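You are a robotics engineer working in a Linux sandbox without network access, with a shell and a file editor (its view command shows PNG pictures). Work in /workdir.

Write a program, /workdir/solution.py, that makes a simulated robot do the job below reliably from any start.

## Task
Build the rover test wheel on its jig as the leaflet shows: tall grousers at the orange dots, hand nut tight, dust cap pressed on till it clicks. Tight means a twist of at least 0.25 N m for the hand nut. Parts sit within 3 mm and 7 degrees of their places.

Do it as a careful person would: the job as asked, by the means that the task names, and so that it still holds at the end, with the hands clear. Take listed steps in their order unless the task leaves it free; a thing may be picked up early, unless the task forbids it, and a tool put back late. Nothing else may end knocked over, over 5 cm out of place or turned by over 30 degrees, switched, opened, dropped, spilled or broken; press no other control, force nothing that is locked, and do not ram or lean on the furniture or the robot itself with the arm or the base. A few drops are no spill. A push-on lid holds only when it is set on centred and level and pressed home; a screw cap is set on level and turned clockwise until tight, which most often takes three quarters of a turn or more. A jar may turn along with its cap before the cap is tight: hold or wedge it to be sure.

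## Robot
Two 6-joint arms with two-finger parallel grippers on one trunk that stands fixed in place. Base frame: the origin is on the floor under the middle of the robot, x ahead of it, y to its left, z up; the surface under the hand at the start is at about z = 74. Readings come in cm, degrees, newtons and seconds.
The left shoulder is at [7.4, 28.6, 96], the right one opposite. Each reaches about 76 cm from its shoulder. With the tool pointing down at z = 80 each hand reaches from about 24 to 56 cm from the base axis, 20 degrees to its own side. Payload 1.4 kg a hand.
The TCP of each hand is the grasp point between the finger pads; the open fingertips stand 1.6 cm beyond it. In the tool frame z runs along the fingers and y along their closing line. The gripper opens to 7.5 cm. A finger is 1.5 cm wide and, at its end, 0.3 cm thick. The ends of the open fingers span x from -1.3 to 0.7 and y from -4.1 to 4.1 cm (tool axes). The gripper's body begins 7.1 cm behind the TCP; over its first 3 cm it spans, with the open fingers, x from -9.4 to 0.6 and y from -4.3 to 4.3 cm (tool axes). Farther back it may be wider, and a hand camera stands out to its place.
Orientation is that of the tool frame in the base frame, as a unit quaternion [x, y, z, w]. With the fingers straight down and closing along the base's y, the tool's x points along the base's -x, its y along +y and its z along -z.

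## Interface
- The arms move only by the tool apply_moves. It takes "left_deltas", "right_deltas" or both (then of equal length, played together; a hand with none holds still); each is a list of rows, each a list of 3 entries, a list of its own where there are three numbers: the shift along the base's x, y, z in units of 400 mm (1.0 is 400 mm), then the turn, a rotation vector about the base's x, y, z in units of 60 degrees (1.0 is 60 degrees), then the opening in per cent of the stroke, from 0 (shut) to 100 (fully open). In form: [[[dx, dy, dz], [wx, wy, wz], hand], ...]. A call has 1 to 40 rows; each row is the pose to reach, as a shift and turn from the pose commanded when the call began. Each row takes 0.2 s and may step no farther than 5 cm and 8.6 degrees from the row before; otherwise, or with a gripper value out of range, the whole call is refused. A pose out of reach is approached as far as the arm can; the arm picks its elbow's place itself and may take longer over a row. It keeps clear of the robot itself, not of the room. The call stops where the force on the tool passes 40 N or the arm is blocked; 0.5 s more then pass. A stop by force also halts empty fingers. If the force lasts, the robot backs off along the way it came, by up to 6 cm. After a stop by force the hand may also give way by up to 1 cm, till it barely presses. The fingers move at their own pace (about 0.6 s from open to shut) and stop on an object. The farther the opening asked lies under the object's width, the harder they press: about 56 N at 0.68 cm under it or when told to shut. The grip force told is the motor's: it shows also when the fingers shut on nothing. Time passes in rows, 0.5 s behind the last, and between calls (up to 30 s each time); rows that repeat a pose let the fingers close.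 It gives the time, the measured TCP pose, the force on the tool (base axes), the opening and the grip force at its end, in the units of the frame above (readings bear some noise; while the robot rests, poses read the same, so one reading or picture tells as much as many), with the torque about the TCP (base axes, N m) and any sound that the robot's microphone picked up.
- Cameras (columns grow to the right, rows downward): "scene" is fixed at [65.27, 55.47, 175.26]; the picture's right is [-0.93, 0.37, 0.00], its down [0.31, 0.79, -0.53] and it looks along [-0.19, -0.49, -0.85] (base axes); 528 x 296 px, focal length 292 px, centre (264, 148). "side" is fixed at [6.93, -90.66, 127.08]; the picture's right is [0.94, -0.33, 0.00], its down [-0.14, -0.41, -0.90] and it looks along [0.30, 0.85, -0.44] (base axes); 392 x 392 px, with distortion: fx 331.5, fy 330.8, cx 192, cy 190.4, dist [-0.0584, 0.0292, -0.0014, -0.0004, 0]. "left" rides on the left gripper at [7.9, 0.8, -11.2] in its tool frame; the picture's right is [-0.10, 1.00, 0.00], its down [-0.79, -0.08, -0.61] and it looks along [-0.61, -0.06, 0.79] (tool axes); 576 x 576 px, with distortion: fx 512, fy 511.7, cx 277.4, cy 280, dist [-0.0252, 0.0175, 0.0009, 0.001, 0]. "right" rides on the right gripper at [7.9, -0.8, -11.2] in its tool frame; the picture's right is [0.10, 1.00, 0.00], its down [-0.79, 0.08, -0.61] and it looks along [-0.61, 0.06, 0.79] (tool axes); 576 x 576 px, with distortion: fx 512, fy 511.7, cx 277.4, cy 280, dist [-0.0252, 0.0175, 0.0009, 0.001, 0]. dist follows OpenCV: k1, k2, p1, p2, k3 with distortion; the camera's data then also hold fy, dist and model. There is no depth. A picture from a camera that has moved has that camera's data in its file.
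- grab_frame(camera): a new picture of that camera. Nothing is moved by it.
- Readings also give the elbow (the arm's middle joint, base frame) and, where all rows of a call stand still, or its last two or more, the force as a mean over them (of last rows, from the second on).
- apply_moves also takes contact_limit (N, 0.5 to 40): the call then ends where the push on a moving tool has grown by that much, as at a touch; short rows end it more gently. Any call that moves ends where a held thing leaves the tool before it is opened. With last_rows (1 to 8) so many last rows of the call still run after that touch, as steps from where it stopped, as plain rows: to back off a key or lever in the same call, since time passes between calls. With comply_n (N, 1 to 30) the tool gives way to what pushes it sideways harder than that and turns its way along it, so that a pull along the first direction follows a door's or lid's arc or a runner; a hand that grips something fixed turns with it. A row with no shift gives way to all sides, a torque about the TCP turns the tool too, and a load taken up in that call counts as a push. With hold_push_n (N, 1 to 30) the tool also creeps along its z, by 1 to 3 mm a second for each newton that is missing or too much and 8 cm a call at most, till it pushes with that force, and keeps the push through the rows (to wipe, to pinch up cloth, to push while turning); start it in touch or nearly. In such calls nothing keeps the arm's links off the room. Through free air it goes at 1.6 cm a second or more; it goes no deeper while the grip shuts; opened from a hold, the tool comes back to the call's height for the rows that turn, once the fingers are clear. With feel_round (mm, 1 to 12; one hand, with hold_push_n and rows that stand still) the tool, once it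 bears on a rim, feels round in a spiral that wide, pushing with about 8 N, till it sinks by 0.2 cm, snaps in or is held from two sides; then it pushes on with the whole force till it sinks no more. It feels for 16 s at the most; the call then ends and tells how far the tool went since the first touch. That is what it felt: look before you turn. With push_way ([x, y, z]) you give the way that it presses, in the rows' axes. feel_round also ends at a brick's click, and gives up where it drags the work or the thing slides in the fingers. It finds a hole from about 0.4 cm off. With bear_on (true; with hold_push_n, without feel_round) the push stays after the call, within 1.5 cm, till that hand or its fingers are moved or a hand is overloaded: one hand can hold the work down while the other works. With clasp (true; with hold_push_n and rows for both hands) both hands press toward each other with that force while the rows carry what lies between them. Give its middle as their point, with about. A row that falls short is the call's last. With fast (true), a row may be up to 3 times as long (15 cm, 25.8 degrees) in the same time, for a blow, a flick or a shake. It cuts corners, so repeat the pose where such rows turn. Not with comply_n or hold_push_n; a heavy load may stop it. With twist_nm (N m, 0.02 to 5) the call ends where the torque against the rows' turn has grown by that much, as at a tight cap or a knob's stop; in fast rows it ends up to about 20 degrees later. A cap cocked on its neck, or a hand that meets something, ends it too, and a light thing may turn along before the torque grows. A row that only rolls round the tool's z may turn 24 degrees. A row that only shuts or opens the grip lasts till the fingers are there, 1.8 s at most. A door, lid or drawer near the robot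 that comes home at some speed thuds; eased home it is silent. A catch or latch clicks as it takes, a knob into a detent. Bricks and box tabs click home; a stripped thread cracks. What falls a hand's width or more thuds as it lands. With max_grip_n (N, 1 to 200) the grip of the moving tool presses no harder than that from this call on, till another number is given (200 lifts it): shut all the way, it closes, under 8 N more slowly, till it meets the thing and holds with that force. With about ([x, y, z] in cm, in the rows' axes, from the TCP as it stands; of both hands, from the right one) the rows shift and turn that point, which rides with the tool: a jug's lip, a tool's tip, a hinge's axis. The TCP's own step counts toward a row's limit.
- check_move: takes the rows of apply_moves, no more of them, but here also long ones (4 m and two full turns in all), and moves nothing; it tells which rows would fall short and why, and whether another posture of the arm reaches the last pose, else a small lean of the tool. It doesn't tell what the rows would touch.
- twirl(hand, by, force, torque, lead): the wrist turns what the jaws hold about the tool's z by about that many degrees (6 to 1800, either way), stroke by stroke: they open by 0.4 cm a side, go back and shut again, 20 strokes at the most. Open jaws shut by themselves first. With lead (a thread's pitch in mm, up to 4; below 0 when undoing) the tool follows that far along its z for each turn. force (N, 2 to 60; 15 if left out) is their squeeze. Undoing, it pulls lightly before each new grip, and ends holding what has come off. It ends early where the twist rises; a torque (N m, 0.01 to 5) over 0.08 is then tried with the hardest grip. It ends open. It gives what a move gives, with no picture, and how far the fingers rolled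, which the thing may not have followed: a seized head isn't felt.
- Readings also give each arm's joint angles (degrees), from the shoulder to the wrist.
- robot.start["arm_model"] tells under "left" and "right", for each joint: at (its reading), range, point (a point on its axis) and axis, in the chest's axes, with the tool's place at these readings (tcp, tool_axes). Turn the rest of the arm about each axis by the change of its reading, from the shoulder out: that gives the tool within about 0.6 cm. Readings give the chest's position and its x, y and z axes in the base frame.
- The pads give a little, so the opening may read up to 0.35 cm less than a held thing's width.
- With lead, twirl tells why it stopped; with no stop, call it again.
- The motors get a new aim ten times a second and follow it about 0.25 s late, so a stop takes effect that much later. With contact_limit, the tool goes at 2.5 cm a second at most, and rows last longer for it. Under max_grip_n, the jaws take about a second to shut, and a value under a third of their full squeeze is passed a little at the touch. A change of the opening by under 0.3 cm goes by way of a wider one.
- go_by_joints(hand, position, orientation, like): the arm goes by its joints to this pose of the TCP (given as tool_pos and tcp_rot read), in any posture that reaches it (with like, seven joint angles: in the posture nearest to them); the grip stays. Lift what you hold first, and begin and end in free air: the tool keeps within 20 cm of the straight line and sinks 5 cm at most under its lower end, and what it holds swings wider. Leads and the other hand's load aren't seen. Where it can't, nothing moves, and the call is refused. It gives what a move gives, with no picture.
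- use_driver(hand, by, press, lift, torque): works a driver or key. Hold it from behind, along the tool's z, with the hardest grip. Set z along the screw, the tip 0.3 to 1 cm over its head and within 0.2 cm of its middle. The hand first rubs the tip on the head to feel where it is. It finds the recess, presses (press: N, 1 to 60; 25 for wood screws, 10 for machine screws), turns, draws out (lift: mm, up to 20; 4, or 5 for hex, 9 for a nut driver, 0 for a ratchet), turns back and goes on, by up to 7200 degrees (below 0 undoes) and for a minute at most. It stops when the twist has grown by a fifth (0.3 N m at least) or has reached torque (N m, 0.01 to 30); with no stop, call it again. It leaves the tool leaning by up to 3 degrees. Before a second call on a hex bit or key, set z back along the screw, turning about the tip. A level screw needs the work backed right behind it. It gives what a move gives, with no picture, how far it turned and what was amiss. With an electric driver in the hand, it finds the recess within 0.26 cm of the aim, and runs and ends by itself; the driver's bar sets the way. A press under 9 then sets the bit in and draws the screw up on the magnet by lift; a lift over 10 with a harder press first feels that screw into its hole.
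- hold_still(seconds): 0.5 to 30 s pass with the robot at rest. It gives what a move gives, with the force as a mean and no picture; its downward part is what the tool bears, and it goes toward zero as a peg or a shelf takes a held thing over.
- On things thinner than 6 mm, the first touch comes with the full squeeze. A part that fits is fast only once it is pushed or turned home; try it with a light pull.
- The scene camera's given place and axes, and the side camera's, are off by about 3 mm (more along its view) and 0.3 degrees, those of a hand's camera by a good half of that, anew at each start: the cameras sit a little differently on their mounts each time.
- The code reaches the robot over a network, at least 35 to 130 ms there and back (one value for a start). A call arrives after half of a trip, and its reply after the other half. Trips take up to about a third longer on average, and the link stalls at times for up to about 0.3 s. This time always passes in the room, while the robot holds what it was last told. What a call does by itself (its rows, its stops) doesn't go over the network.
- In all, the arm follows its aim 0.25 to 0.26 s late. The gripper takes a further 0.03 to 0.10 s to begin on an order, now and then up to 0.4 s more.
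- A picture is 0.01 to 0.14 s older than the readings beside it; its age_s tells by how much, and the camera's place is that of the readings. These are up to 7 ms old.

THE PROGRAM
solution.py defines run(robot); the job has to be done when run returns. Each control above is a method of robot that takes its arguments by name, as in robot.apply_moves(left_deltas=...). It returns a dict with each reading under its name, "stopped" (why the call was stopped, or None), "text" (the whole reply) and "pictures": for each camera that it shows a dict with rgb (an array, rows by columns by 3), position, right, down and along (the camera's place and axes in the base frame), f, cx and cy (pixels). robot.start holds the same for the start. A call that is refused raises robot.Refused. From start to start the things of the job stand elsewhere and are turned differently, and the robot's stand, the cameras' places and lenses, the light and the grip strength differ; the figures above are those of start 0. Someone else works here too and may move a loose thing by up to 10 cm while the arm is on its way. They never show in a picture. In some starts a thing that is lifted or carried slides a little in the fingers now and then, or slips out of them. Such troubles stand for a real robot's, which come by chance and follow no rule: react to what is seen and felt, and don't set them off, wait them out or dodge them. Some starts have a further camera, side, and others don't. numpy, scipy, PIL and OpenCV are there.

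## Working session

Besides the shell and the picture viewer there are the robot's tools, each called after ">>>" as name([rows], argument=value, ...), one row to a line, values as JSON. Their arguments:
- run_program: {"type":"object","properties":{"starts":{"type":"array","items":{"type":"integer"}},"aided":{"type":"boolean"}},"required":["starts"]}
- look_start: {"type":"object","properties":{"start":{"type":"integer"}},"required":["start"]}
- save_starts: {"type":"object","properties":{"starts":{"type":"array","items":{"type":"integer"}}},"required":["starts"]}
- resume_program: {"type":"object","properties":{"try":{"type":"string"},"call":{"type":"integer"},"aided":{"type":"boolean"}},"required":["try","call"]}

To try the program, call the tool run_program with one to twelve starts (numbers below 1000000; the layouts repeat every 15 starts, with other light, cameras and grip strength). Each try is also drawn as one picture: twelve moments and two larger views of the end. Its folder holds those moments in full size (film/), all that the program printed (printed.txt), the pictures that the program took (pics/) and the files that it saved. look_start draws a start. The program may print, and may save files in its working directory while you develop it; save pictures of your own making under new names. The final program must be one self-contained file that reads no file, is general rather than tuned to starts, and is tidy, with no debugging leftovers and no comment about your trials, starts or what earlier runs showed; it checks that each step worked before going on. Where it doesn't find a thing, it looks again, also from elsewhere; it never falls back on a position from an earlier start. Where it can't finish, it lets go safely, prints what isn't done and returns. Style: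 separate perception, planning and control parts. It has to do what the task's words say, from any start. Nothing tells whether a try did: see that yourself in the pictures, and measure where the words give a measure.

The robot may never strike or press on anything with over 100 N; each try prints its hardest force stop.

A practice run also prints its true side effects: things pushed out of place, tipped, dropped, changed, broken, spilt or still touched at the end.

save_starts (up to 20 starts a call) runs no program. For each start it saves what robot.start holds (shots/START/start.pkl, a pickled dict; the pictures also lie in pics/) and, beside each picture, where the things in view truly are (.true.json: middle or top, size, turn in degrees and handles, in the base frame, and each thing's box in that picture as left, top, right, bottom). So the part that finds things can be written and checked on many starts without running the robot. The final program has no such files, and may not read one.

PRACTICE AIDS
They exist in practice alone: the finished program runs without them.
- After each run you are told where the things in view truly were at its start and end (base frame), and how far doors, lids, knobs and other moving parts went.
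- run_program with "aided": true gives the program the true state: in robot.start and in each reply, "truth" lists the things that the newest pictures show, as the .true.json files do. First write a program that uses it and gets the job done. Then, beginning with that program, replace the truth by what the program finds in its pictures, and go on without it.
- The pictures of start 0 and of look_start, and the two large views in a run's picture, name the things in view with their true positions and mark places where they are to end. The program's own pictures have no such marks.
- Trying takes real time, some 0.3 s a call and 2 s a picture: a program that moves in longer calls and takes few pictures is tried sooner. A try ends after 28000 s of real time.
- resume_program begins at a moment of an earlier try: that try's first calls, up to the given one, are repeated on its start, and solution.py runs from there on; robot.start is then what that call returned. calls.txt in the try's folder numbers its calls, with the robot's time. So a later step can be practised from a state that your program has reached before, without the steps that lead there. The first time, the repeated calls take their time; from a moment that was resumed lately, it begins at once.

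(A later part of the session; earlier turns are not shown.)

View /tmp/sheet.png

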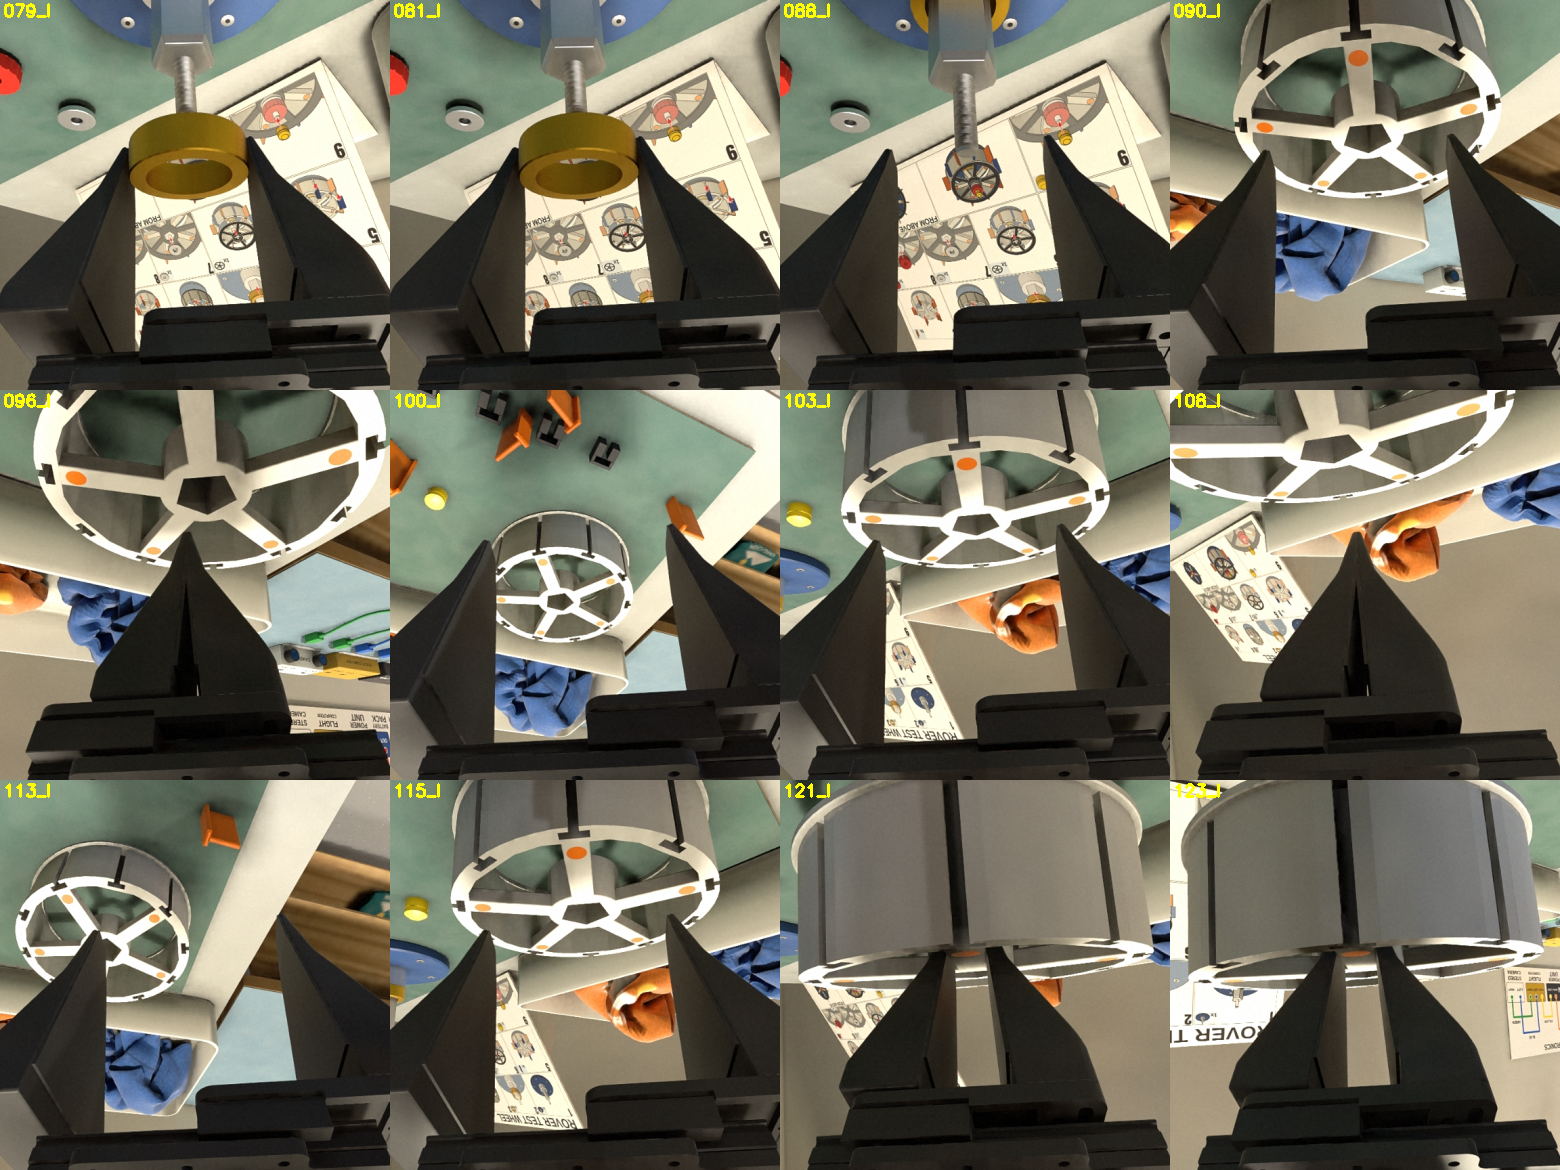

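```bash
cd /workdir && cat dev.py devtail.py; cat m_lying.py | head -40; cat src/b_robot.py
```

```text
import glob,pickle,sys
def source(parts='abcdefghij'):
    return ''.join(open(f).read() for f in sorted(glob.glob('/workdir/src/*.py')) if f.split('/')[-1][0] in parts)
def load(g,parts='abcdefghij'):
    open('/tmp/_all.py','w').write(source(parts)); exec(compile(source(parts),'/tmp/_all.py','exec'),g)
    g['np'].set_printoptions(precision=2,suppress=True,linewidth=170)
def start(s): return pickle.load(open(f'/workdir/shots/{s}/start.pkl','rb'))
def overlay(g,view,things,size=400,pad=10,others=(),box=None):
    import numpy as np, cv2
    P=[];F=[]
    for t in things:
        pts,found,n,sg,seen=g['match_edges'](view,t,[*view.hand,*others],2)
        u=view.project(g['transform'](t.pose,pts)); P.append(u); F.append(np.nan_to_num(np.linalg.norm(found-u,axis=1),nan=9)<1)
    P=np.vstack(P) if P else np.zeros((0,2)); F=np.concatenate(F) if F else []
    if box is not None: c,h=np.array(box[:2],float),box[2]
    elif len(P): c=(P.min(0)+P.max(0))/2; h=(P.max(0)-P.min(0)).max()/2+pad
    else: c,h=np.array([288,288.]),288
    z=size/(2*h); M=np.array([[z,0,size/2-z*c[0]],[0,z,size/2-z*c[1]]])
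    im=cv2.warpAffine((255*(np.clip(view.image[:,:,::-1],0,255)/255)**.8).astype('uint8'),M,(size,size),flags=cv2.INTER_CUBIC)
    for u,f in zip(P,F): cv2.circle(im,tuple(np.round((M@np.r_[u,1])*16).astype(int).tolist()),16,(0,255,0) if f else (255,0,255),-1,cv2.LINE_AA,4)
    return im
def build(main=None):
    s=source()
    if main is None: s=s.replace('def run(robot):','def main(robot):')
    else: s=s.replace('def run(robot):','def _run(robot):')+'\n'+open(main).read()
    open('/workdir/solution.py','w').write(s+open('/workdir/devtail.py').read())
class Done(BaseException): pass
class Replay:
    """plays a recorded run back"""
    class Refused(Exception): pass
    def __init__(s,run,upto=10**9):
        s.start,s.log=pickle.load(open(f'/workdir/runs/{run}/log.pkl','rb')); s.k=0; s.upto=upto
        s.pics=[f for f in sorted(glob.glob(f'/workdir/runs/{run}/pics/*.png'),key=lambda f:int(f.split('/')[-1].split('_')[0])) if not f.split('/')[-1].startswith('000_')]; s.p=0
    def __getattr__(s,name):
        def call(**kw):
            import cv2,copy
            if s.k>=min(len(s.log),s.upto): raise Done()
            n,k,r=s.log[s.k]
            if n!=name: print('replay diverges at',s.k,n,name); raise Done()
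            s.k+=1; r=copy.deepcopy(r)
            for c,p in r['pictures'].items():
                assert c in s.pics[s.p]; p['rgb']=cv2.imread(s.pics[s.p])[:,:,::-1].copy(); s.p+=1
            return r
        return call
def load_dev(g,main=None):
    s=source().replace('def run(robot):','def main(robot):' if main is None else 'def _run(robot):')+('\n'+open(main).read() if main else '')+open('/workdir/devtail.py').read()
    open('/tmp/_all.py','w').write(s); g['ECHO']=True; exec(compile(s,'/tmp/_all.py','exec'),g)
def truth(s):
    import json
    T={}
    for f in glob.glob(f'/workdir/shots/{s%15}/pics/*.true.json'):
        for t in json.load(open(f))['things']: T[(t['name'],tuple(t['centre']))]=t
    return list(T.values())
class Fake:
    """kinematic stand-in: no physics, start pictures only"""
    class Refused(Exception): pass
    def __init__(s,g,st): s.g=g; s.start=st; s.r=dict(st); s.t=0; s.rows=0
    def apply_moves(s,**kw):
        g=s.g; np=g['np']; R=g['Rotation']
        for side in ('left','right'):
            rows=kw.get(side+'_deltas')
            if rows:
                P=np.array([[0,0,0]]+[r[0] for r in rows])*40; W=R.from_rotvec(np.array([[0,0,0]]+[r[1] for r in rows])*60,degrees=True)
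                assert len(rows)<=40 and np.linalg.norm(np.diff(P,axis=0),axis=1).max()<=5 and np.degrees((W[1:]*W[:-1].inv()).magnitude()).max()<=8.6,(np.diff(P,axis=0),np.degrees((W[1:]*W[:-1].inv()).magnitude()))
                s.r[side+'_tool_pos']=list(s.r[side+'_tool_pos']+P[-1]); s.r[side+'_tcp_rot']=list((W[-1]*R.from_quat(s.r[side+'_tcp_rot'])).as_quat()); s.r[side+'_grip_width']=rows[-1][2]*.075
                s.t+=.2*len(rows)+.6
        return dict(s.r,stopped=None,text='',time=s.t,pictures={})
    def grab_frame(s,camera): return dict(pictures={camera:s.start['pictures'][camera]},text='',stopped=None)
def restore(g,start,L):
    """bench, eyes, view and held part of a saved look"""
    S={s.name:s for s in g['STEPS']}
    cal=g['Calibration'](start,L['jig']); cal.state,cal.covariance,cal.seen_at=L['cal'][0].copy(),L['cal'][1].copy(),dict(L['cal'][2])
    b=g['Bench'](L['jig']); T=lambda t:g['Thing'](S[t[0]],t[1].copy(),t[2])
    b.mounted=[T(t) for t in L['mounted']]; b.loose=[T(t) for t in L['loose']]
    v=g['HandView'](L['picture'],L['side'],L['joints'],L['camera'],L['opening'],L['load']); v.set_tool(L['tool'])
    e=g['Eyes'](cal,b)
    if len(cal.state)==51:
        cal.spread=lambda *a,**k:g['spread_of']((.2,.2,.15,.5,.5,.5)); e.sight_holders=lambda *a:None
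    return e,v,L['held'] and T(L['held'])
def looks(run): return pickle.load(open(f'/workdir/runs/{run}/looks.pkl','rb'))
def clean_source():
    import re, ast
    lines=[l for l in source().split('\n') if not re.match(r'\s*(note\(|if count < 2: truly\()',l)]
    tree=ast.parse('\n'.join(lines))
    for h in ast.walk(tree):
        if isinstance(h,ast.ExceptHandler) and h.name and not any(isinstance(n,ast.Name) and n.id==h.name for n in ast.walk(h)):
            lines[h.lineno-1]=lines[h.lineno-1].replace(' as '+h.name,'')
    return '\n'.join(lines)
def build_clean(): open('/workdir/solution.py','w').write(clean_source())


# ---------------------------------------------------------------- development only
import pickle, time, traceback
np.set_printoptions(precision=2, suppress=True, linewidth=170)
LOG = []
def note(*a):
    s = ' '.join(f'{x:.2f}' if isinstance(x, float) else str(x) for x in a)
    s = f'[{len(LOG)} t{LOG[-1][2].get("time", 0) if LOG else 0:.0f} cpu{time.process_time():.0f}] ' + s
    if globals().get('ECHO'): print(s)
    else: open('notes.txt', 'a').write(s + '\n')
class Logged:
    def __init__(s, robot):
        s.robot, s.start, s.Refused, s.t = robot, robot.start, robot.Refused, 0
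    def __getattr__(s, name):
        def call(**kw):
            r = getattr(s.robot, name)(**kw); s.t = r.get('time', s.t)
            slim = dict(r, time=s.t, pictures={c: {k: v for k, v in p.items() if k != 'rgb'} for c, p in r.get('pictures', {}).items()})
            LOG.append((name, kw, slim))
            if r.get('stopped') or 'out of reach' in r['text']: note('STOP', r.get('stopped'), [l for l in r['text'].split('\n') if 'out of reach' in l][:1])
            snd = [l for l in r['text'].split('\n') if any(w in l for w in ('sound', 'heard', 'click', 'thud', 'crack'))]
            if snd: note('SOUND', snd)
            return r
        return call
def truly(job, arm, goal):
    T = job.link.readings.get('truth')
    if not T: return
    sh = arm.held.shape; mine = transform(arm.tool @ arm.held.pose, [sh.middle])[0]; want = transform(goal, [sh.middle])[0]
    t = [t for t in T if sh.name in t['name']]
    if not t: return
    t = min(t, key=lambda t: norm(mine - t['centre'])); j = job.bench.jig.pose[:3, 3]
    hub = np.array([min((45.5, 50.5, 55.5), key=lambda x: abs(x - j[0])), min((-6.8, -1.8, 3.2, 8.2), key=lambda y: abs(y - j[1])), 75])
    rel = (t['centre'] - hub) - (mine - j)
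    if sh in GROUSERS:
        d = [t for t in T if t['name'] == 'wheel drum']
        if not d: return
        a = d[0]['yaw'] + 18; a += 36 * round(wrap(math.degrees(math.atan2(*(want - j)[1::-1])) - a) / 36)
        rel = (t['centre'] - transform(shift(*d[0]['centre'][:2], 75) @ turn(Z, a), [(7.975 + sh.middle[0], 0, want[2] - 75)])[0]) - (mine - want)
    note('  TRUE-mine', goal[:3, :3].T @ rel, 'z', t['centre'][2], 'tilt', t['tilt'], 'cam', unit(goal[:3, :3].T @ (mine - (arm.tool @ arm.camera)[:3, 3])))
SNAPS = {}
def snapshot(job):
    th = lambda t: t and (t.shape.name, t.pose.copy(), t.seat)
    c, b = job.calibration, job.bench
    SNAPS[len(LOG)] = dict(cal=(c.state.copy(), c.covariance.copy(), dict(c.seen_at)), mounted=[th(t) for t in b.mounted], loose=[th(t) for t in b.loose],
        empty={s.name: [STEPS[s].index(x) for x in v] for s, v in job.empty.items()},
        arms=[(a.command, a.aim, a.ways, a.camera, a.asked_opening, th(a.held), a.bearing) for a in job.arms])
def resumed(robot, run, call):
    start, _ = pickle.load(open(f'/workdir/runs/{run}/log.pkl', 'rb')); snap = pickle.load(open(f'/workdir/runs/{run}/snaps.pkl', 'rb'))[call]
    now, robot.start = robot.start, start
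    job = Job(robot); job.link.readings.update(now)
    S = {s.name: s for s in STEPS}; T = lambda t: t and Thing(S[t[0]], t[1].copy(), t[2])
    c, b = job.calibration, job.bench
    c.state, c.covariance, c.seen_at = snap['cal']
    b.mounted, b.loose = [T(t) for t in snap['mounted']], [T(t) for t in snap['loose']]
    job.eyes.reseat(); job.empty = {S[n]: [STEPS[S[n]][k] for k in v] for n, v in snap['empty'].items()}
    for a, v in zip(job.arms, snap['arms']):
        a.command, a.aim, a.ways, a.camera, a.asked_opening, held, a.bearing = v; a.held = T(held)
    return job
def hooked(pick):
    def call(job, move):
        snapshot(job); note('snap', len(LOG)); r = pick(job, move); snapshot(job); return r
    return call
Job.pick = hooked(Job.pick)
def run(robot):
    logged = Logged(robot)
    try: main(logged)
    except Exception: print(traceback.format_exc()[-900:]); note(traceback.format_exc())
    finally:
        if not globals().get('ECHO'): pickle.dump((logged.start, LOG), open('log.pkl', 'wb')); pickle.dump(SNAPS, open('snaps.pkl', 'wb'))


def tilt_of(pose):
    return math.degrees(math.acos(np.clip(pose[2, 2], -1, 1)))
OLD = False
def bite(arm):
    tips = transform(inv(arm.held.pose), [(FINGER_FRONT, 0, 1.6), (FINGER[0][1], 0, 1.6)])
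    return (tips[:, Y] * np.sign(inv(arm.held.pose)[Y, Z])).max()
_ch = Job.check_held
def ch(job, arm, grip):
    r = _ch(job, arm, grip)
    if grip.press: note("BITE", "old" if OLD else "new", job.phase, arm.held.shape.name, bite(arm), arm.opening, grip.cost)
    return r
Job.check_held = ch
def main(robot):
    global OLD
    job = Job(robot); job.survey(); P = job.planner; rng = np.random.default_rng(int(abs(job.bench.jig.pose[0, 3]) * 1e4))
    def some(shape, thing, stance):
        moves = [m for m in P.transfers(shape, 2, [P.source(thing)], P.stages(shape, stance, [thing]), [thing])[0] if m]
        moves = sorted(moves, key=lambda m: m.cost)
        return moves[rng.integers(max(1, len(moves) // (2 if stance else 4)))] if moves else None
    done = 0
    for _ in range(26):
        if done >= 9 or robot.t > 640: break
        lying = [t for t in job.bench.loose if t.shape in GROUSERS and t.shape.stance_of(t.pose) == 2]
        move = None
        for t in lying:
            move = move or some(t.shape, t, 0) or some(t.shape, t, 2)
        if move:
            OLD = done % 3 == 1; job.phase = "lying"; done += 1
            ok = job.carry_out(move); note("RESULT", "old" if OLD else "new", move.source.thing.shape.name, ok)
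            continue
        shape = TALL if rng.random() < 0.35 else SHORT
        things = [t for t in job.bench.find(shape) if shape.stance_of(t.pose) == 0]
        things = [things[k] for k in np.argsort([-job.planner.openness(t.middle[None], 6, [t])[0] + rng.random() for t in things])]
        for t in things[:3]:
            move = move or some(shape, t, 2)
        if move:
            OLD = True; job.phase = "upright"; job.carry_out(move)
        else: note("no lay-down")
    job.withdraw()


# ======================================================================================
# Models: the robot
# ======================================================================================

SIDES = {"left": 1, "right": -1}
STROKE = 7.5
DOWN = turn(Y, 180)


class Kinematics:
    """An arm's chain. Its joints: swing, shoulder, elbow, wrist pitch, wrist yaw and roll."""

    AXES = (Z, Y, Y, Y, Z, X)
    LINKS = (shift(), shift(x=2.0), shift(z=26.4), shift(24.5, 0, 6.0), shift(x=7.4), shift())
    TOOL = shift(16.6, 0, -4.4) @ turn(Y, 90)
    LOW = np.array([-148, -88, -88, -88, -88, -118.0])
    HIGH = np.array([148, 118, 85, 88, 88, 118.0])
    STRETCHED = -90 + math.degrees(math.atan2(6.0, 24.5))

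    def __init__(self, side, readings):
        chest = Rotation.from_matrix(np.transpose(readings["chest axes"])).as_matrix()
        self.base = pose_from(chest, readings["chest position"]) @ shift(6, 30 * SIDES[side], 0)

    def frames(self, joints):
        """The frames of the six joints and of the tool."""
        pose, frames = self.base, []
        for k, (link, axis) in enumerate(zip(self.LINKS, self.AXES)):
            pose = pose @ link @ turn(axis, joints[..., k])
            frames.append(pose)
        return frames + [pose @ self.TOOL]

    def forward(self, joints):
        return self.frames(joints)[-1]

    def inverse(self, tool):
        """The joints for tool poses, with the elbow up; NaN where the arm is too short."""
        wrist = inv(self.base) @ tool @ inv(self.TOOL)
        swing = np.arctan2(wrist[..., 1, 3], wrist[..., 0, 3]) / RAD
        wrist = turn(Z, -swing) @ wrist
        pitch = np.arctan2(-wrist[..., 2, 0], wrist[..., 0, 0]) / RAD
        yaw = np.arcsin(np.clip(wrist[..., 1, 0], -1, 1)) / RAD
        roll = np.arctan2(-wrist[..., 1, 2], wrist[..., 1, 1]) / RAD
        ahead = wrist[..., 0, 3] - self.LINKS[1][0, 3] - self.LINKS[4][0, 3] * np.cos(pitch * RAD)
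        above = wrist[..., 2, 3] + self.LINKS[4][0, 3] * np.sin(pitch * RAD)
        upper, fore = norm(self.LINKS[2][:3, 3]), norm(self.LINKS[3][:3, 3])
        cos = (ahead ** 2 + above ** 2 - upper ** 2 - fore ** 2) / (2 * upper * fore)
        bend = np.arccos(np.where(np.abs(cos) <= 1, cos, np.nan))
        shoulder = (np.arctan2(ahead, above) - np.arctan2(fore * np.sin(bend), upper + fore * cos)) / RAD
        elbow = bend / RAD + self.STRETCHED
        return np.stack([swing, shoulder, elbow, wrap(pitch - shoulder - elbow), yaw, roll], -1)

    def slack(self, joints):
        """How far the joints are from their limits and from a stretched arm."""
        low = np.maximum(self.LOW, [-180, -180, self.STRETCHED + 12, -180, -180, -180])
        return np.nan_to_num(np.minimum(joints - low, self.HIGH - joints).min(-1), nan=-90.0)

    def jacobian(self, joints):
        """The tool's nudge, in its own frame, for a degree of each joint."""
        *frames, tool = self.frames(joints)
        return np.transpose([adjoint(inv(tool) @ f)[:, 3 + axis] for f, axis in zip(frames, self.AXES)])

    def torques(self, joints, point, force):
        """The torque (N m) on each joint of a force (N) that acts at a point of the tool frame."""
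        *frames, tool = self.frames(joints)
        return moments(frames, tool @ shift(*point), force)

    def gravity(self, joints, load):
        """The torque on each joint of the arm's weight and of a load, given as its place and weight."""
        *frames, tool = self.frames(joints)
        weights = ((frames[2], 14.7, 1), (frames[3], 6.9, 2), (frames[4], 4.4, 3),
                   (tool @ shift(-4.0, 0, -11), 9.8, 5), (tool @ shift(*load[0]), load[1], 5))
        return sum(moments(frames, place, (0, 0, -weight)) * (np.arange(6) <= last) for place, weight, last in weights)


def moments(frames, place, force):
    return np.stack([(np.cross((place - frame)[..., :3, 3], force) * frame[..., :3, axis]).sum(-1)
                     for frame, axis in zip(frames, Kinematics.AXES)], -1) / 100


# A finger, level by level from its tip: tool z, tool x of its slanted edge, thickness.
FINGER = ((1.6, -0.55, 0.25), (0.0, -1.9, 0.45), (-1.3, -3.0, 0.65), (-3.6, -5.1, 1.55),
          (-5.3, -9.2, 2.2), (-7.0, -9.4, 2.2))
FINGER_FRONT = 0.65
PAD = np.array([-0.15, 0.0, 0.85])


def finger_solids(sign):
    """The finger on one side, with its pad in the plane y = 0."""
    rings = [[(x, sign * y, z) for x in (back, FINGER_FRONT) for y in (0, thickness)]
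             for z, back, thickness in FINGER]
    return [Convex(a + b) for a, b in zip(rings, rings[1:])]


def balls(a, b, radius):
    """A row of spheres (x, y, z, radius) from a to b."""
    count = 1 + math.ceil(norm(np.subtract(b, a)) / max(1.3 * radius, 0.5))
    return np.c_[np.linspace(a, b, count), np.full(count, radius)]


def finger_balls():
    levels = np.array(FINGER)[::-1]
    rows = []
    for z in (1.45, 0.9, 0.3, -0.4, -1.3, -2.3, -3.4, -4.7, -6.1):
        back, thickness = (np.interp(z, levels[:, 0], levels[:, k]) for k in (1, 2))
        radius = thickness / 2
        rows.append(balls((back + radius, radius, z), (FINGER_FRONT - radius, radius, z), radius))
    return np.vstack(rows)


FINGER_SOLIDS = {sign: finger_solids(sign) for sign in (1, -1)}
FINGER_BALLS = finger_balls()
BODY_BALLS = np.vstack([balls((x, -3, -8.4), (x, 3, -8.4), 1.5) for x in (-8, -5.6, -3.2, -0.8)]
                       + [balls((-4.4, 0, -11), (-4.4, 0, -19), 3.1), balls((0, 0, -12.4), (7, 0, -12), 1.0),
                          balls((8.7, -0.8, -11.8), (8.7, 0.8, -11.8), 1.8)])
LINK_BALLS = {1: balls((0, 0, 0), (0, 0, 26.4), 4.2), 2: balls((0, 0, 6), (24.5, 0, 6), 3.6),
              3: np.vstack([balls((7.4, 0, 4), (7.4, 0, 7.5), 3.3), balls((0, 0, 0), (2, 0, 4), 3.4)])}


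HAND_BALLS = np.vstack([FINGER_BALLS, FINGER_BALLS * (1, -1, 1, 1), BODY_BALLS])
HAND_SLIDES = np.repeat([0.5, -0.5, 0.0], [len(FINGER_BALLS), len(FINGER_BALLS), len(BODY_BALLS)])
```

```bash
cd /workdir && cat src/e_bench.py
```

```text
# ======================================================================================
# Perception: where the hands truly are
# ======================================================================================

class Calibration:
    """A Kalman filter over the errors of both arms' readings and over the jig's place.

    An arm's error is made of joint offsets, the joints' sag under weight, the way the hand is
    mounted, a drift that holds only near the posture in which it was seen, and the place of its foot.
    """

    OFFSET, SAG, MOUNT, DRIFT, FOOT = (np.arange(6) + 6 * k for k in range(5))
    FIRST = {"left": 0, "right": 30}
    JIG = np.arange(60, 63)
    DRIFT_SIGMA, DRIFT_RANGE = np.array([0.12, 0.08, 0.09, 0.15, 0.15, 0.15]), 25.0
    SIGMA = np.r_[0.8, 0.8, 0.8, 3.0, 2.2, 2.5, 0.01, 0.05, 0.05, 0.3, 0.3, 0.3, [0.1] * 3, [0.3] * 3,
                  DRIFT_SIGMA, [0.25] * 3, 0.3, 0.4, 0.05]

    def __init__(self, readings, jig_pose):
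        self.chains = {side: Kinematics(side, readings) for side in SIDES}
        self.seen_at = {side: np.zeros(6) for side in SIDES}
        # With the hand pointing down before the shoulder, its position is read nearly right, whatever the offsets.
        chain, rest = self.chains["left"], np.array([0, 0, 0, 90.0, 0, 0])
        shifts = chain.forward(rest)[:3, :3] @ chain.jacobian(rest)[:3]
        causes = np.diag(self.SIGMA)
        causes[np.ix_(self.FOOT[:3], self.OFFSET)] = -shifts * self.SIGMA[self.OFFSET]
        self.arm_covariance = causes @ causes.T
        self.covariance = block_diag(self.arm_covariance, self.arm_covariance, np.diag([1.0, 1.0, 8.0]) ** 2)
        arm = np.zeros(len(self.SIGMA))
        arm[self.SAG], arm[self.FOOT] = (0, 0.04, 0.05, 0.45, 0.6, 0.5), (0, 0, -0.1, 0, -0.75, 0)
        self.state = np.r_[arm, arm, jig_pose[:2, 3], yaw_of(jig_pose)]

    @property
    def jig_pose(self):
        x, y, yaw = self.state[self.JIG]
        return shift(x, y, MAT_Z) @ turn(Z, yaw)

    def entries(self, side):
        return slice(self.FIRST[side], self.FIRST[side] + len(self.SIGMA))

    def memory(self, side, joints):
        return np.exp(-norm(joints - self.seen_at[side], axis=-1, keepdims=True) / self.DRIFT_RANGE)

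    def joint_errors(self, side, joints, load):
        state = self.state[self.FIRST[side]:]
        return (state[self.OFFSET] + state[self.SAG] * self.chains[side].gravity(joints, load)
                + state[self.DRIFT] * self.memory(side, joints))

    def mount(self, side):
        return nudge(self.state[self.FIRST[side] + self.MOUNT])

    def foot(self, side):
        base = self.chains[side].base
        return base @ nudge(self.state[self.FIRST[side] + self.FOOT]) @ inv(base)

    def tool(self, side, joints, load):
        """The true tool pose at these joint readings."""
        true = joints + self.joint_errors(side, joints, load)
        return self.foot(side) @ self.chains[side].forward(true) @ self.mount(side)

    def joints(self, side, tool, load):
        """The joint readings at which the tool is truly at this pose."""
        true = self.chains[side].inverse(inv(self.foot(side)) @ tool @ inv(self.mount(side)))
        return true - self.joint_errors(side, true - self.joint_errors(side, true, load), load)

    def move_on(self, side, joints):
        """Lets the drift fade on the way to a new posture."""
        drift, keep = self.FIRST[side] + self.DRIFT, 0.95 * self.memory(side, joints)[0]
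        self.state[drift] *= keep
        self.covariance[drift] *= keep
        self.covariance[:, drift] *= keep
        self.covariance[drift, drift] += (1 - keep ** 2) * self.DRIFT_SIGMA ** 2
        self.seen_at[side] = joints

    def sensitivity(self, view, pose, on_jig):
        """How a part at this pose seems to move in the view with each entry of the state."""
        chain = self.chains[view.side]
        jacobian = chain.jacobian(view.joints + self.joint_errors(view.side, view.joints, view.load))
        tool = np.hstack([jacobian, jacobian * chain.gravity(view.joints, view.load), np.eye(6), jacobian,
                          adjoint(inv(view.tool) @ chain.base)])
        rows = np.zeros((6, len(self.state)))
        rows[:, self.entries(view.side)] = -adjoint(inv(pose) @ view.tool) @ tool
        if on_jig:
            rows[:, self.JIG] = adjoint(inv(pose) @ shift(*self.jig_pose[:3, 3]))[:, [0, 1, 5]]
        return rows

    def spread(self, view, pose, on_jig=False):
        rows = self.sensitivity(view, pose, on_jig)
        return rows @ self.covariance @ rows.T

    def place(self, view):
        """Gives a hand camera's view its true pose."""
        view.set_tool(self.tool(view.side, view.joints, view.load))

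    def learn(self, view, fit, expected, slack, on_jig):
        """Takes in the fit of a part that lies at the expected pose, give or take the slack."""
        relative, seat = inv(view.pose) @ fit.pose, inv(self.jig_pose) @ expected
        rows = self.sensitivity(view, expected, on_jig)
        noise = inv(fit.information + np.eye(6) * 1e-4) + np.diag([0.02] * 3 + [0.04] * 3) ** 2 + slack
        surprise = offset(inv(expected) @ fit.pose)
        note("    surprise", surprise @ inv(rows @ self.covariance @ rows.T + noise) @ surprise)
        if surprise @ inv(rows @ self.covariance @ rows.T + noise) @ surprise > 60:
            # The filter has been too sure of this arm.
            entries = self.entries(view.side)
            self.covariance[entries, entries] += 0.1 * self.arm_covariance
        gain = self.covariance @ rows.T @ inv(rows @ self.covariance @ rows.T + noise)
        before = self.state.copy()
        for _ in range(3):
            expected = self.jig_pose @ seat if on_jig else expected
            surprise = offset(inv(expected) @ view.pose @ relative) + rows @ (self.state - before)
            self.state = before + gain @ surprise
            self.place(view)
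        self.covariance -= gain @ rows @ self.covariance
        fit.pose = view.pose @ relative


class HandView(View):
    """A picture from a hand's camera, with the fingers in it."""

    def __init__(self, picture, side, joints, camera, opening, load):
        super().__init__(picture)
        self.side, self.joints, self.camera, self.opening, self.load = side, joints, camera, opening, load
        self.last_row = int(0.74 * self.size[1])
        self.set_tool(self.pose @ inv(camera))

    def set_tool(self, tool):
        self.tool, self.pose = tool, tool @ self.camera
        self.hand = [Thing(shape, tool @ shift(y=sign * self.opening / 2)) for sign, shape in FINGERS.items()]


def camera_on_hand(view):
    """The camera's true pose in the tool frame, from the open fingertips in its picture; or None."""
    view.hand = []
    fit = Fit(view, FINGERTIPS, view.tool, spread_of([0.2] * 3 + [0.1] * 3), radii=(12, 8, 5, 3, 2, 2))
    view.set_tool(view.tool)
    return inv(fit.pose) @ view.pose if fit.support > 0.65 else None


# ======================================================================================
# Perception: the bench
# ======================================================================================

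def fixture(name, solid, seat=None):
    return Thing(Shape(name, [solid]), np.eye(4), seat)


class Bench:
    """All that is known to stand before the robot. The mat and its fittings go with the jig."""

    MAT_X, MAT_Y = (-21.5, 12.5), (-46.0, 46.0)

    def __init__(self, jig_pose):
        self.jig = Thing(JIG, jig_pose, seat=np.eye(4))
        self.mounted, self.loose = [], []
        x, y = jig_pose[:2, 3]
        self.chart = Chart((x - 32, x + 17), (y - 58, y + 58))
        self.floors = [fixture("mat", box(self.MAT_X, self.MAT_Y, (-6, 0)), shift()),
                       fixture("table", box((10, 130), (-90, 90), (60, TABLE_Z)))]
        self.holders = Thing(HOLDERS, jig_pose, seat=np.eye(4))
        self.post = fixture("washer's post", prism([(1.1, 0), (1.1, WASHER_POST), (0.4, WASHER_POST + 0.7)]),
                            shift(7.5, -18.5))
        self.fittings = [self.holders, self.post]
        profile = ((13.2, -5), (13.2, 8), (30, 27), (70, 27), (70, -5))
        backdrop = Convex([(x, y, z) for x, z in profile for y in (-80, 80)])
        self.platform = fixture("robot's platform", box((-10, 16.2), (-43.3, 43.3), (79.8, 86.2)))
        self.furniture = [fixture("leaflet and tray", backdrop, shift()), self.platform,
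                          fixture("robot's mast", box((-9, -1), (-4, 4), (86, 180)))]
        self.set_jig(jig_pose)

    def set_jig(self, pose):
        for thing in self.wheel + self.floors + self.fittings + self.furniture:
            if thing.seat is not None:
                thing.pose = pose @ thing.seat

    @property
    def wheel(self):
        return [self.jig, *self.mounted]

    @property
    def landmark(self):
        """The topmost large part on the jig."""
        return [thing for thing in self.wheel if thing.shape in (JIG, DRUM, COVER)][-1]

    @property
    def things(self):
        return self.wheel + self.loose

    def obstacles(self):
        return self.things + self.fittings + self.furniture

    def find(self, shape, among=None):
        return [thing for thing in (self.loose if among is None else among) if thing.shape is shape]

    def forget(self, thing):
        self.loose = [other for other in self.loose if other is not thing]

    def seat_pose(self, seat):
        """Where a seat is; a grouser's goes with the drum, which has some play."""
        if seat.shape not in GROUSERS:
            return self.jig.pose @ seat.pose
        drum = self.find(DRUM, self.mounted)[0]
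        mouth = drum.pose @ inv(drum.seat) @ shift(z=GROUSER_HALF) @ seat.pose
        return shift(*mouth[:3, 3]) @ turn(Z, yaw_of(mouth)) @ shift(z=-GROUSER_HALF)

    def off_mat(self, points):
        """How far points lie beyond the mat's edge; below zero for those over the mat."""
        local = (np.asarray(points)[..., :2] - self.jig.pose[:2, 3]) @ self.jig.pose[:2, :2]
        low, high = np.transpose([self.MAT_X, self.MAT_Y])
        return np.maximum(low - local, local - high).max(-1)

    def perches(self, shape):
        """The wide parts on which a fallen part of this shape may rest, each with the height of its top."""
        return [(thing, thing.pose[Z, 3] + PERCHES[thing.shape]) for thing in self.things
                if thing.shape in PERCHES and thing.shape is not shape]

    def floors_behind(self, view, pixel, fallen):
        """The heights of the floors on which a small part seen at this pixel may rest."""
        beyond = self.off_mat(view.point_at(pixel, MAT_Z + 1.5))
        floors = [z for z, possible in ((MAT_Z, beyond < 3), (TABLE_Z, beyond > -3)) if possible]
        return floors + [z for thing, z in self.perches(None)
                         if fallen and norm((view.point_at(pixel, z + 0.8) - thing.middle)[:2]) < 10.5]

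    def can_rest(self, thing, floor):
        if floor != TABLE_Z:
            return self.off_mat(thing.middle) < 0.7
        return self.off_mat(transform(thing.pose, thing.shape.corners)).min() > -0.7 and self.off_mat(thing.middle) < 6

    def zone_points(self, spacing, z):
        """Points over the mat and over the strip of table before it and beside it."""
        step = round(spacing / self.chart.step)
        points = self.chart.points[::step, ::step].reshape(-1, 2)
        points = points[(self.off_mat(points) < 5) & (points[:, X] < self.jig.pose[X, 3] + self.MAT_X[1])]
        return np.c_[points, np.full(len(points), z)]

    def zone(self, view):
        """The pixels in which loose parts are looked for."""
        mask = np.zeros(view.image.shape[:2], np.uint8)
        for z in (TABLE_Z, MAT_Z + 3):
            pixels = view.project(self.zone_points(0.25, z))
            mask[tuple(pixels[view.contains(pixels)].astype(int).T[::-1])] = 1
        perches = view.covered(thing for thing, _ in self.perches(None))
        return perches | (cv2.dilate(mask, np.ones((15, 15), np.uint8)) > 0)


class Eyes:
    """Keeps the calibration and the bench up to date from pictures."""

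    COLOURED = {"orange": (TALL,), "blue": (SHORT,), "yellow": (SPACER, CAP), "red": (NUT,)}
    # How far a part on the jig may lie from its seat: across, up, tilt and yaw.
    PLAY = {JIG: (0.01, 0.01, 0.01, 0.01), DRUM: (0.05, 0.08, 0.4, 2.0), COVER: (0.05, 0.08, 0.4, 2.0)}

    def __init__(self, calibration, bench):
        self.calibration, self.bench = calibration, bench
        # Parts of these shapes may have fallen: they may lie any way up, on other parts or against them.
        self.fallen = set()

    def reseat(self):
        self.bench.set_jig(self.calibration.jig_pose)

    def radii(self, view, shape, pose, spread):
        """Search radii, in pixels, that fall from what the spread allows to the finest."""
        sigma = math.sqrt(np.trace(spread[:3, :3]) + np.trace(spread[3:, 3:]) * (shape.radius * RAD) ** 2)
        first = np.clip(1.5 * sigma * view.focal[0] / distance(pose, view.pose), 5, 20)
        return (*np.geomspace(first, 2, 3 + int(first / 5)), 2)

    def fit(self, view, shape, guess, slack, others=(), on_jig=False):
        spread = slack + self.calibration.spread(view, guess, on_jig)
        return Fit(view, shape, guess, spread, others, self.radii(view, shape, guess, spread))

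    def sight_jig(self, view):
        """Finds the bare jig, however far off the readings are, and learns from it."""
        jig, slack = self.bench.jig, spread_of([0.01] * 6)
        x, y = jig.pose[:2, 3]
        spread = self.calibration.spread(view, jig.pose, True)
        guesses = [jig.pose]
        if np.trace(spread[:3, :3]) > 0.5 ** 2:
            places = guess_flat(view, JIG, Chart((x - 16, x + 16), (y - 16, y + 16)), MAT_Z, count=1)
            yaws = np.arange(0, 72, 12) if spread[5, 5] > 5 ** 2 else [yaw_of(jig.pose)]
            guesses += [pose @ turn(Z, wrap(yaw, 72)) for _, pose in places for yaw in yaws]
        fits = [Fit(view, JIG, guess, spread, radii=(14, 10, 7, 5, 3, 2, 2)) for guess in guesses]
        best = persist(view, max(fits, key=lambda fit: fit.count), spread, (), 0.9)
        note("  jig", best.support, best.seen)
        if best.support < 0.82 or best.seen < 0.35:
            return False
        if spread[5, 5] > 5 ** 2:
            best.pose = JIG.turned_like(best.pose, jig.pose)
            self.calibration.state[Calibration.JIG[2]] = yaw_of(best.pose)
        self.calibration.learn(view, best, self.calibration.jig_pose, slack, True)
        self.reseat()
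        return True

    def sight_holders(self, view, held=()):
        """Learns from the holders, if the view shows enough of them."""
        self.reseat()
        pose, slack = self.bench.jig.pose, spread_of([0.04] * 6)
        spread = slack + self.calibration.spread(view, pose, True)
        fit = Fit(view, HOLDERS, pose, spread, self.bench.things + list(held), (16, 11, 7, 5, 3, 2, 2))
        if fit.support > 0.7 and fit.count > 70:
< truncated lines 301-317 >
...(view, fit, thing.pose, slack, True)
        self.reseat()
        thing.pose = fit.pose
        return thing

    def leaning(self, view, shape, guess, others):
        """The fit of a part that may lean on something, begun from a rough guess."""
        spread = level_spread(shape, guess, 1.5, 1.0, 20.0, 20.0) + self.calibration.spread(view, guess)
        fit = Fit(view, shape, guess, spread, others, (14, 10, 7, 5, 3, 2, 2))
        fit = persist(view, fit, spread, others, 0.9, swing=min(50 / shape.radius, 15))
        # It cannot lie lower than the floor, so it is that much nearer to the camera.
        thing = Thing(shape, fit.pose)
        floor = MAT_Z if self.bench.off_mat(thing.middle) < -shape.radius else TABLE_Z
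        sunk, sight = floor - transform(fit.pose, shape.corners)[:, Z].min(), view.pose[:3, 3] - thing.middle
        fit.pose = shift(*sight * max(sunk, 0) / sight[Z]) @ fit.pose
        fit.support *= 1 - np.clip(sunk - 0.5, 0, 1)
        return fit

    def spot_flat(self, view, shape, chart=None):
        """The best fit of a loose drum, cover or washer in the view, or None."""
        bench, chart = self.bench, chart or self.bench.chart
        others = [thing for thing in bench.things if thing.shape is not shape or thing.seat is not None]
        count = 20 if shape is WASHER and shape in self.fallen else 3
        guesses = [pose for _, pose in guess_flat(view, shape, chart, MAT_Z, others, count)]
        rough = guesses[:3]
        if shape is WASHER:
            raised = [pose for _, pose in guess_flat(view, shape, chart, MAT_Z + WASHER_POST, others)]
            guesses = ([pose for pose in guesses if distance(pose, bench.post.pose) > 2.8]
                       + [pose for pose in raised if distance(pose, bench.post.pose) < 2.5])
        known = [thing.pose for thing in bench.find(shape)]
        fits = [self.fit(view, shape, pose, level_spread(shape, pose, 0.4, 0.05, 0.1, 4.0), others)
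                for pose in guesses + known if bench.off_mat(pose[:3, 3]) < 2]
        fit = max(fits, key=lambda fit: fit.count * fit.support, default=None)
        if fit and fit.support > 0.25:
            slack = level_spread(shape, fit.guess, 1.0, 0.05, 0.1, 8.0)
            fits.append(persist(view, fit, slack + self.calibration.spread(view, fit.guess), others, 0.7))
        if shape in self.fallen and not any(fit.seen > 0.3 and fit.support > 0.8 for fit in fits):
            for thing, z in bench.perches(shape):
                around = Chart(thing.middle[X] + np.array([-14, 14]), thing.middle[Y] + np.array([-14, 14]))
                rough += [pose for _, pose in guess_flat(view, shape, around, z, count=2)]
            leaning = [self.leaning(view, shape, pose, others)
                       for pose in rough + known if bench.off_mat(pose[:3, 3]) < 6]
            fits += [fit for fit in leaning if fit.support > (0.78 if shape is WASHER else 0.6)]
        fits = [fit for fit in fits if fit.seen > 0.3 and fit.support > (0.7 if shape is WASHER else 0.45)]
        return max(fits, key=lambda fit: fit.support * math.sqrt(fit.seen), default=None)

    def learn_level(self, view, fit):
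        """Learns from a part that lies flat on the mat, if it is large and shows well."""
        if fit.shape is WASHER or fit.shape in self.fallen or fit.support < 0.7:
            return
        expected = shift(*fit.pose[:2, 3], MAT_Z) @ turn(Z, yaw_of(fit.pose))
        self.calibration.learn(view, fit, expected, level_spread(fit.shape, expected, 5, 0.03, 0.05, 20), False)

    def field(self, view, colour):
        """Where a colour shows that is not that of the wheel."""
        bench = self.bench
        drums = bench.find(DRUM, bench.things)
        if self.fallen.intersection(self.COLOURED[colour]):
            misleading = view.blocked([thing for thing in bench.wheel if thing.shape.colour]
                                      + [Thing(DOTS, drum.pose) for drum in drums])
            if colour == "blue":
                misleading |= view.covered([bench.jig], 4) & view.uncovered(drums, 4)
        else:
            misleading = view.blocked(bench.wheel + drums)
        others = [thing for thing in bench.loose if thing.shape.colour not in (colour, None)]
        return colour_field(view, colour, misleading, [*others, bench.holders])

    def rate(self, view, field, fit, floor, trust=1.0):
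        """How well a fit explains a blob, its quality from 0 to 1, and the part; None if it will not do."""
        thing = Thing(fit.shape, fit.pose)
        hits, misses = agreement(view, field, thing)
        coloured = hits >= (0.3 if fit.support > 0.75 else 0.5) and misses <= 0.3 * hits
        if fit.support < 0.55 or not coloured or not self.bench.can_rest(thing, floor):
            return None
        if fit.shape is CAP and CAP in self.fallen and not right_way_round(view, thing):
            trust *= 0.5
        # A grouser's outline may fit either way round; its creases and what was seen before tip the balance.
        if fit.shape in GROUSERS and fit.shape.stance_of(fit.pose) == 2:
            trust *= np.clip(crease_contrast(view, thing) / 0.2, 0.4, 1)
        if fit.shape in GROUSERS and any(map(thing.resembles, self.bench.loose)):
            trust *= 1.4
        return trust * fit.count * fit.support / (1 + fit.error + 6 * misses), fit.support * fit.seen, thing

    def explain(self, view, shapes, field, blob, others):
        """The part that explains a coloured blob best, with a quality from 0 to 1; or None."""
        bench, pixel, fallen = self.bench, np.argwhere(blob).mean(0)[::-1], self.fallen.intersection(shapes)
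        # From close by, a part's size in the picture may tell its height better than the arm's readings do.
        close = blob.sum() > 2500
        doubt = 5 if close else 1
        sigma = math.sqrt(doubt * self.calibration.spread(view, shift(*view.point_at(pixel, MAT_Z + 1.5)))[Z, Z])
        lifts = sigma * np.array([0, -1, 1, -2, 2] if close and sigma > 0.2 else [0])
        others = [*others, bench.holders] + [thing for thing in bench.things
                                             if thing.seat is not None or thing.shape not in shapes]
        stances = [[Thing(shape, pose) for pose in shape.rests(stance, 15)]
                   for shape in shapes for stance in range(len(shape.stances))
                   if stance == 0 or shape in GROUSERS or shape in fallen]
        groups, count = (stances, 5) if fallen else ([sum(stances, [])], 12 if close else 5)
        options, rough = [], []
        for floor, rests in itertools.product(bench.floors_behind(view, pixel, fallen), groups):
            guesses = guess_coloured(view, rests, field, blob, floor + lifts, count)
            rough += [(guess, floor) for guess in guesses[:1]]
            for guess in guesses:
                slack = level_spread(guess.shape, guess.pose, 0.3, 0.05, 0.3, 10.0)
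                spread = slack + doubt * self.calibration.spread(view, guess.pose)
                fit = Fit(view, guess.shape, guess.pose, spread, others, (8, 6, 4, 2.5, 2) if close else (6, 4, 2.5, 2))
                gap = transform(fit.pose, fit.shape.corners)[:, Z].min() - floor
                options.append(self.rate(view, field, fit, floor, 1 / (1 + 0.06 * (gap / (sigma + 0.1)) ** 2)))
        if blob.sum() > 500 and not any(option and option[1] > 0.8 for option in options):
            rough += [(thing, MAT_Z) for thing in bench.loose if norm(view.project([thing.middle])[0] - pixel) < 40]
            options += [self.rate(view, field, self.leaning(view, guess.shape, guess.pose, others), floor, 0.8)
                        for guess, floor in rough if guess.shape in fallen]
        return max(filter(None, options), key=lambda option: option[0], default=(None,))[1:] or None

    def spot_coloured(self, view, colour, field):
        """The loose parts of a colour that the view shows, each with the quality of its fit."""
        field, found = field.copy(), []
        _, labels = cv2.connectedComponents(np.uint8(field > 0))
        areas = np.bincount(labels.ravel())
        for label in sorted(np.unique(labels[self.bench.zone(view) & (labels > 0)]), key=lambda label: -areas[label]):
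            blob, others = labels == label, []
            while 120 < blob.sum() < 40000:
                best = self.explain(view, self.COLOURED[colour], field, blob, others)
                if best is None:
                    break
                found.append(best)
                others.append(best[1])
                covered = view.covered(others[-1:], 2)
                field[covered] = 0
                rest = cv2.morphologyEx(np.uint8(blob & ~covered), cv2.MORPH_OPEN, np.ones((5, 5), np.uint8)) > 0
                blob = rest if rest.sum() < 0.9 * blob.sum() else rest & False
        return found

    def take_stock(self, views, wanted):
        """Finds the wanted loose parts, given as a count for each shape, in views of the whole bench."""
        bench = self.bench
        bench.loose = []
        for shape in (DRUM, COVER, WASHER):
            fits = [(self.spot_flat(view, shape), view) for view in views if wanted[shape]]
            fits = [(fit, view) for fit, view in fits if fit]
            if fits:
                fit, view = max(fits, key=lambda pair: pair[0].support * math.sqrt(pair[0].seen))
                bench.loose.append(Thing(shape, fit.pose))
        for colour, shapes in self.COLOURED.items():
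            if not any(wanted[shape] for shape in shapes):
                continue
            fields = [self.field(view, colour) for view in views]
            options = []
            for view, field in zip(views, fields):
                for quality, thing in self.spot_coloured(view, colour, field):
                    votes = np.sum([agreement(v, f, thing) for v, f in zip(views, fields)], axis=0)
                    options.append((quality + (votes[0] - 2 * votes[1]) / (votes.sum() + 0.5), thing))
            for score, thing in sorted(options, key=lambda option: -option[0]):
                alone = all(norm(thing.middle - other.middle) > 2.2 for other in bench.loose if other.shape.colour)
                if score > 0.6 and alone and len(bench.find(thing.shape)) < wanted[thing.shape]:
                    bench.loose.append(thing)

    def refresh(self, view, colour):
        """Brings the loose parts of a colour up to date with a view. Gives those that it shows."""
        bench, shown = self.bench, []
        field = self.field(view, colour)
        found = [thing for quality, thing in self.spot_coloured(view, colour, field) if quality > 0.5]
        for thing in [thing for thing in bench.loose if thing.shape.colour == colour]:
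            twins = [new for new in found if new.shape is thing.shape and norm(new.middle - thing.middle) < 2]
            hits, misses = agreement(view, field, thing)
            if twins:
                thing.pose = thing.shape.turned_like(twins[0].pose, thing.pose)
                found.remove(twins[0])
                shown.append(thing)
            elif misses > 0.25 and misses > 4 * hits:
                bench.forget(thing)
        bench.loose += found
        return shown + found

    def sight_kind(self, view, shape, near=None):
        """Brings the loose parts of a shape up to date. Gives those that the view shows."""
        if shape.colour:
            return self.refresh(view, shape.colour)
        chart = None if near is None else Chart(near[X] + np.array([-24, 24]), near[Y] + np.array([-24, 24]))
        fit = self.spot_flat(view, shape, chart)
        if fit is None:
            return []
        self.learn_level(view, fit)
        if not self.bench.find(shape):
            self.bench.loose.append(Thing(shape, fit.pose))
        thing = self.bench.find(shape)[0]
        thing.pose = shape.turned_like(fit.pose, thing.pose)
        return [thing]

    def sight_held(self, view, held):
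        """Measures where a part, given in the tool frame, sits in the fingers. Tells whether it could."""
        pinch = shift(*PAD)
        slack = spread_of((0.25, 0.1, 0.25, 1.0, 3.0, 2.0), inv(held.pose) @ pinch)

        def attempt(slide, radii=(12, 8, 5, 3, 2, 2)):
            guess = view.tool @ pinch @ slide @ inv(pinch) @ held.pose
            return Fit(view, held.shape, guess, slack, self.bench.wheel, radii)

        best = attempt(np.eye(4))
        if best.support < 0.8:
            wide = attempt(np.eye(4), (20, 14, 9, 6, 4, 3, 2, 2))
            best = wide if wide.support > best.support + 0.03 else best
            down = -view.tool[2, :3]
            slides = [shift(*(down * drop)) @ turn(Y, swing) for drop in (0, 0.6) for swing in (-20, -10, 0, 10, 20)]
            slid = max(map(attempt, slides), key=lambda fit: fit.count * fit.support)
            best = slid if slid.support > best.support + 0.15 else best
        note("  held", round(best.support, 2), best.count, offset(inv(view.tool @ held.pose) @ best.pose))
        if best.support < 0.45 or best.count < 20:
            return None
        held.pose = inv(view.tool) @ best.pose
        return best

    def sight_seated(self, view, thing, highest):
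        """How far over its seat a part on the jig stands, up to the highest; None if it does not show."""
        shape, others = thing.shape, [other for other in self.bench.things if other is not thing]
        slack = level_spread(shape, thing.pose, 0.07, 0.3, 1.0, 2.0)
        fits = [self.fit(view, shape, shift(z=lift) @ thing.pose, slack, others, True)
                for lift in np.arange(0, highest + 0.3, 0.5)]
        fits = [fit for fit in fits if norm((fit.pose - thing.pose)[:2, 3]) < 0.4]
        best = max(fits, key=lambda fit: fit.count * fit.support ** 2, default=None)
        note("  seated", shape.name, best and (round(best.support, 2), best.count, offset(inv(thing.pose) @ best.pose)))
        if best is None or best.support < 0.55 or best.count < 15:
            return 0.0 if shape in GROUSERS and self.is_flush(view, thing) else None
        return (best.pose - thing.pose)[Z, 3]

    def is_flush(self, view, grouser):
        """Whether a grouser's colour shows in the mouth of its slot, and not above it."""
        end = np.vstack([np.linspace((0.17, -0.55, 0), (0.17, 0.55, 0), 8),
                         np.linspace((0.8, 0, 0), (grouser.shape.high[X] - 0.2, 0, 0), 8)])
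        colour, shares = cv2.dilate(np.uint8(view.coloured(grouser.shape.colour)), np.ones((3, 3), np.uint8)), []
        for z in (GROUSER_HALF - 0.05, GROUSER_HALF + 0.6):
            points = end + (0, 0, z)
            pixels = view.project(transform(grouser.pose, points))
            shown = in_sight(view.pose[:3, 3], grouser, points, [*view.hand, self.bench.jig], 0.05)
            shown &= view.contains(pixels)
            if shown.sum() < 8:
                return False
            shares.append(view.sample(colour, pixels[None, shown]).mean())
        return shares[0] > 0.55 > shares[1]
```

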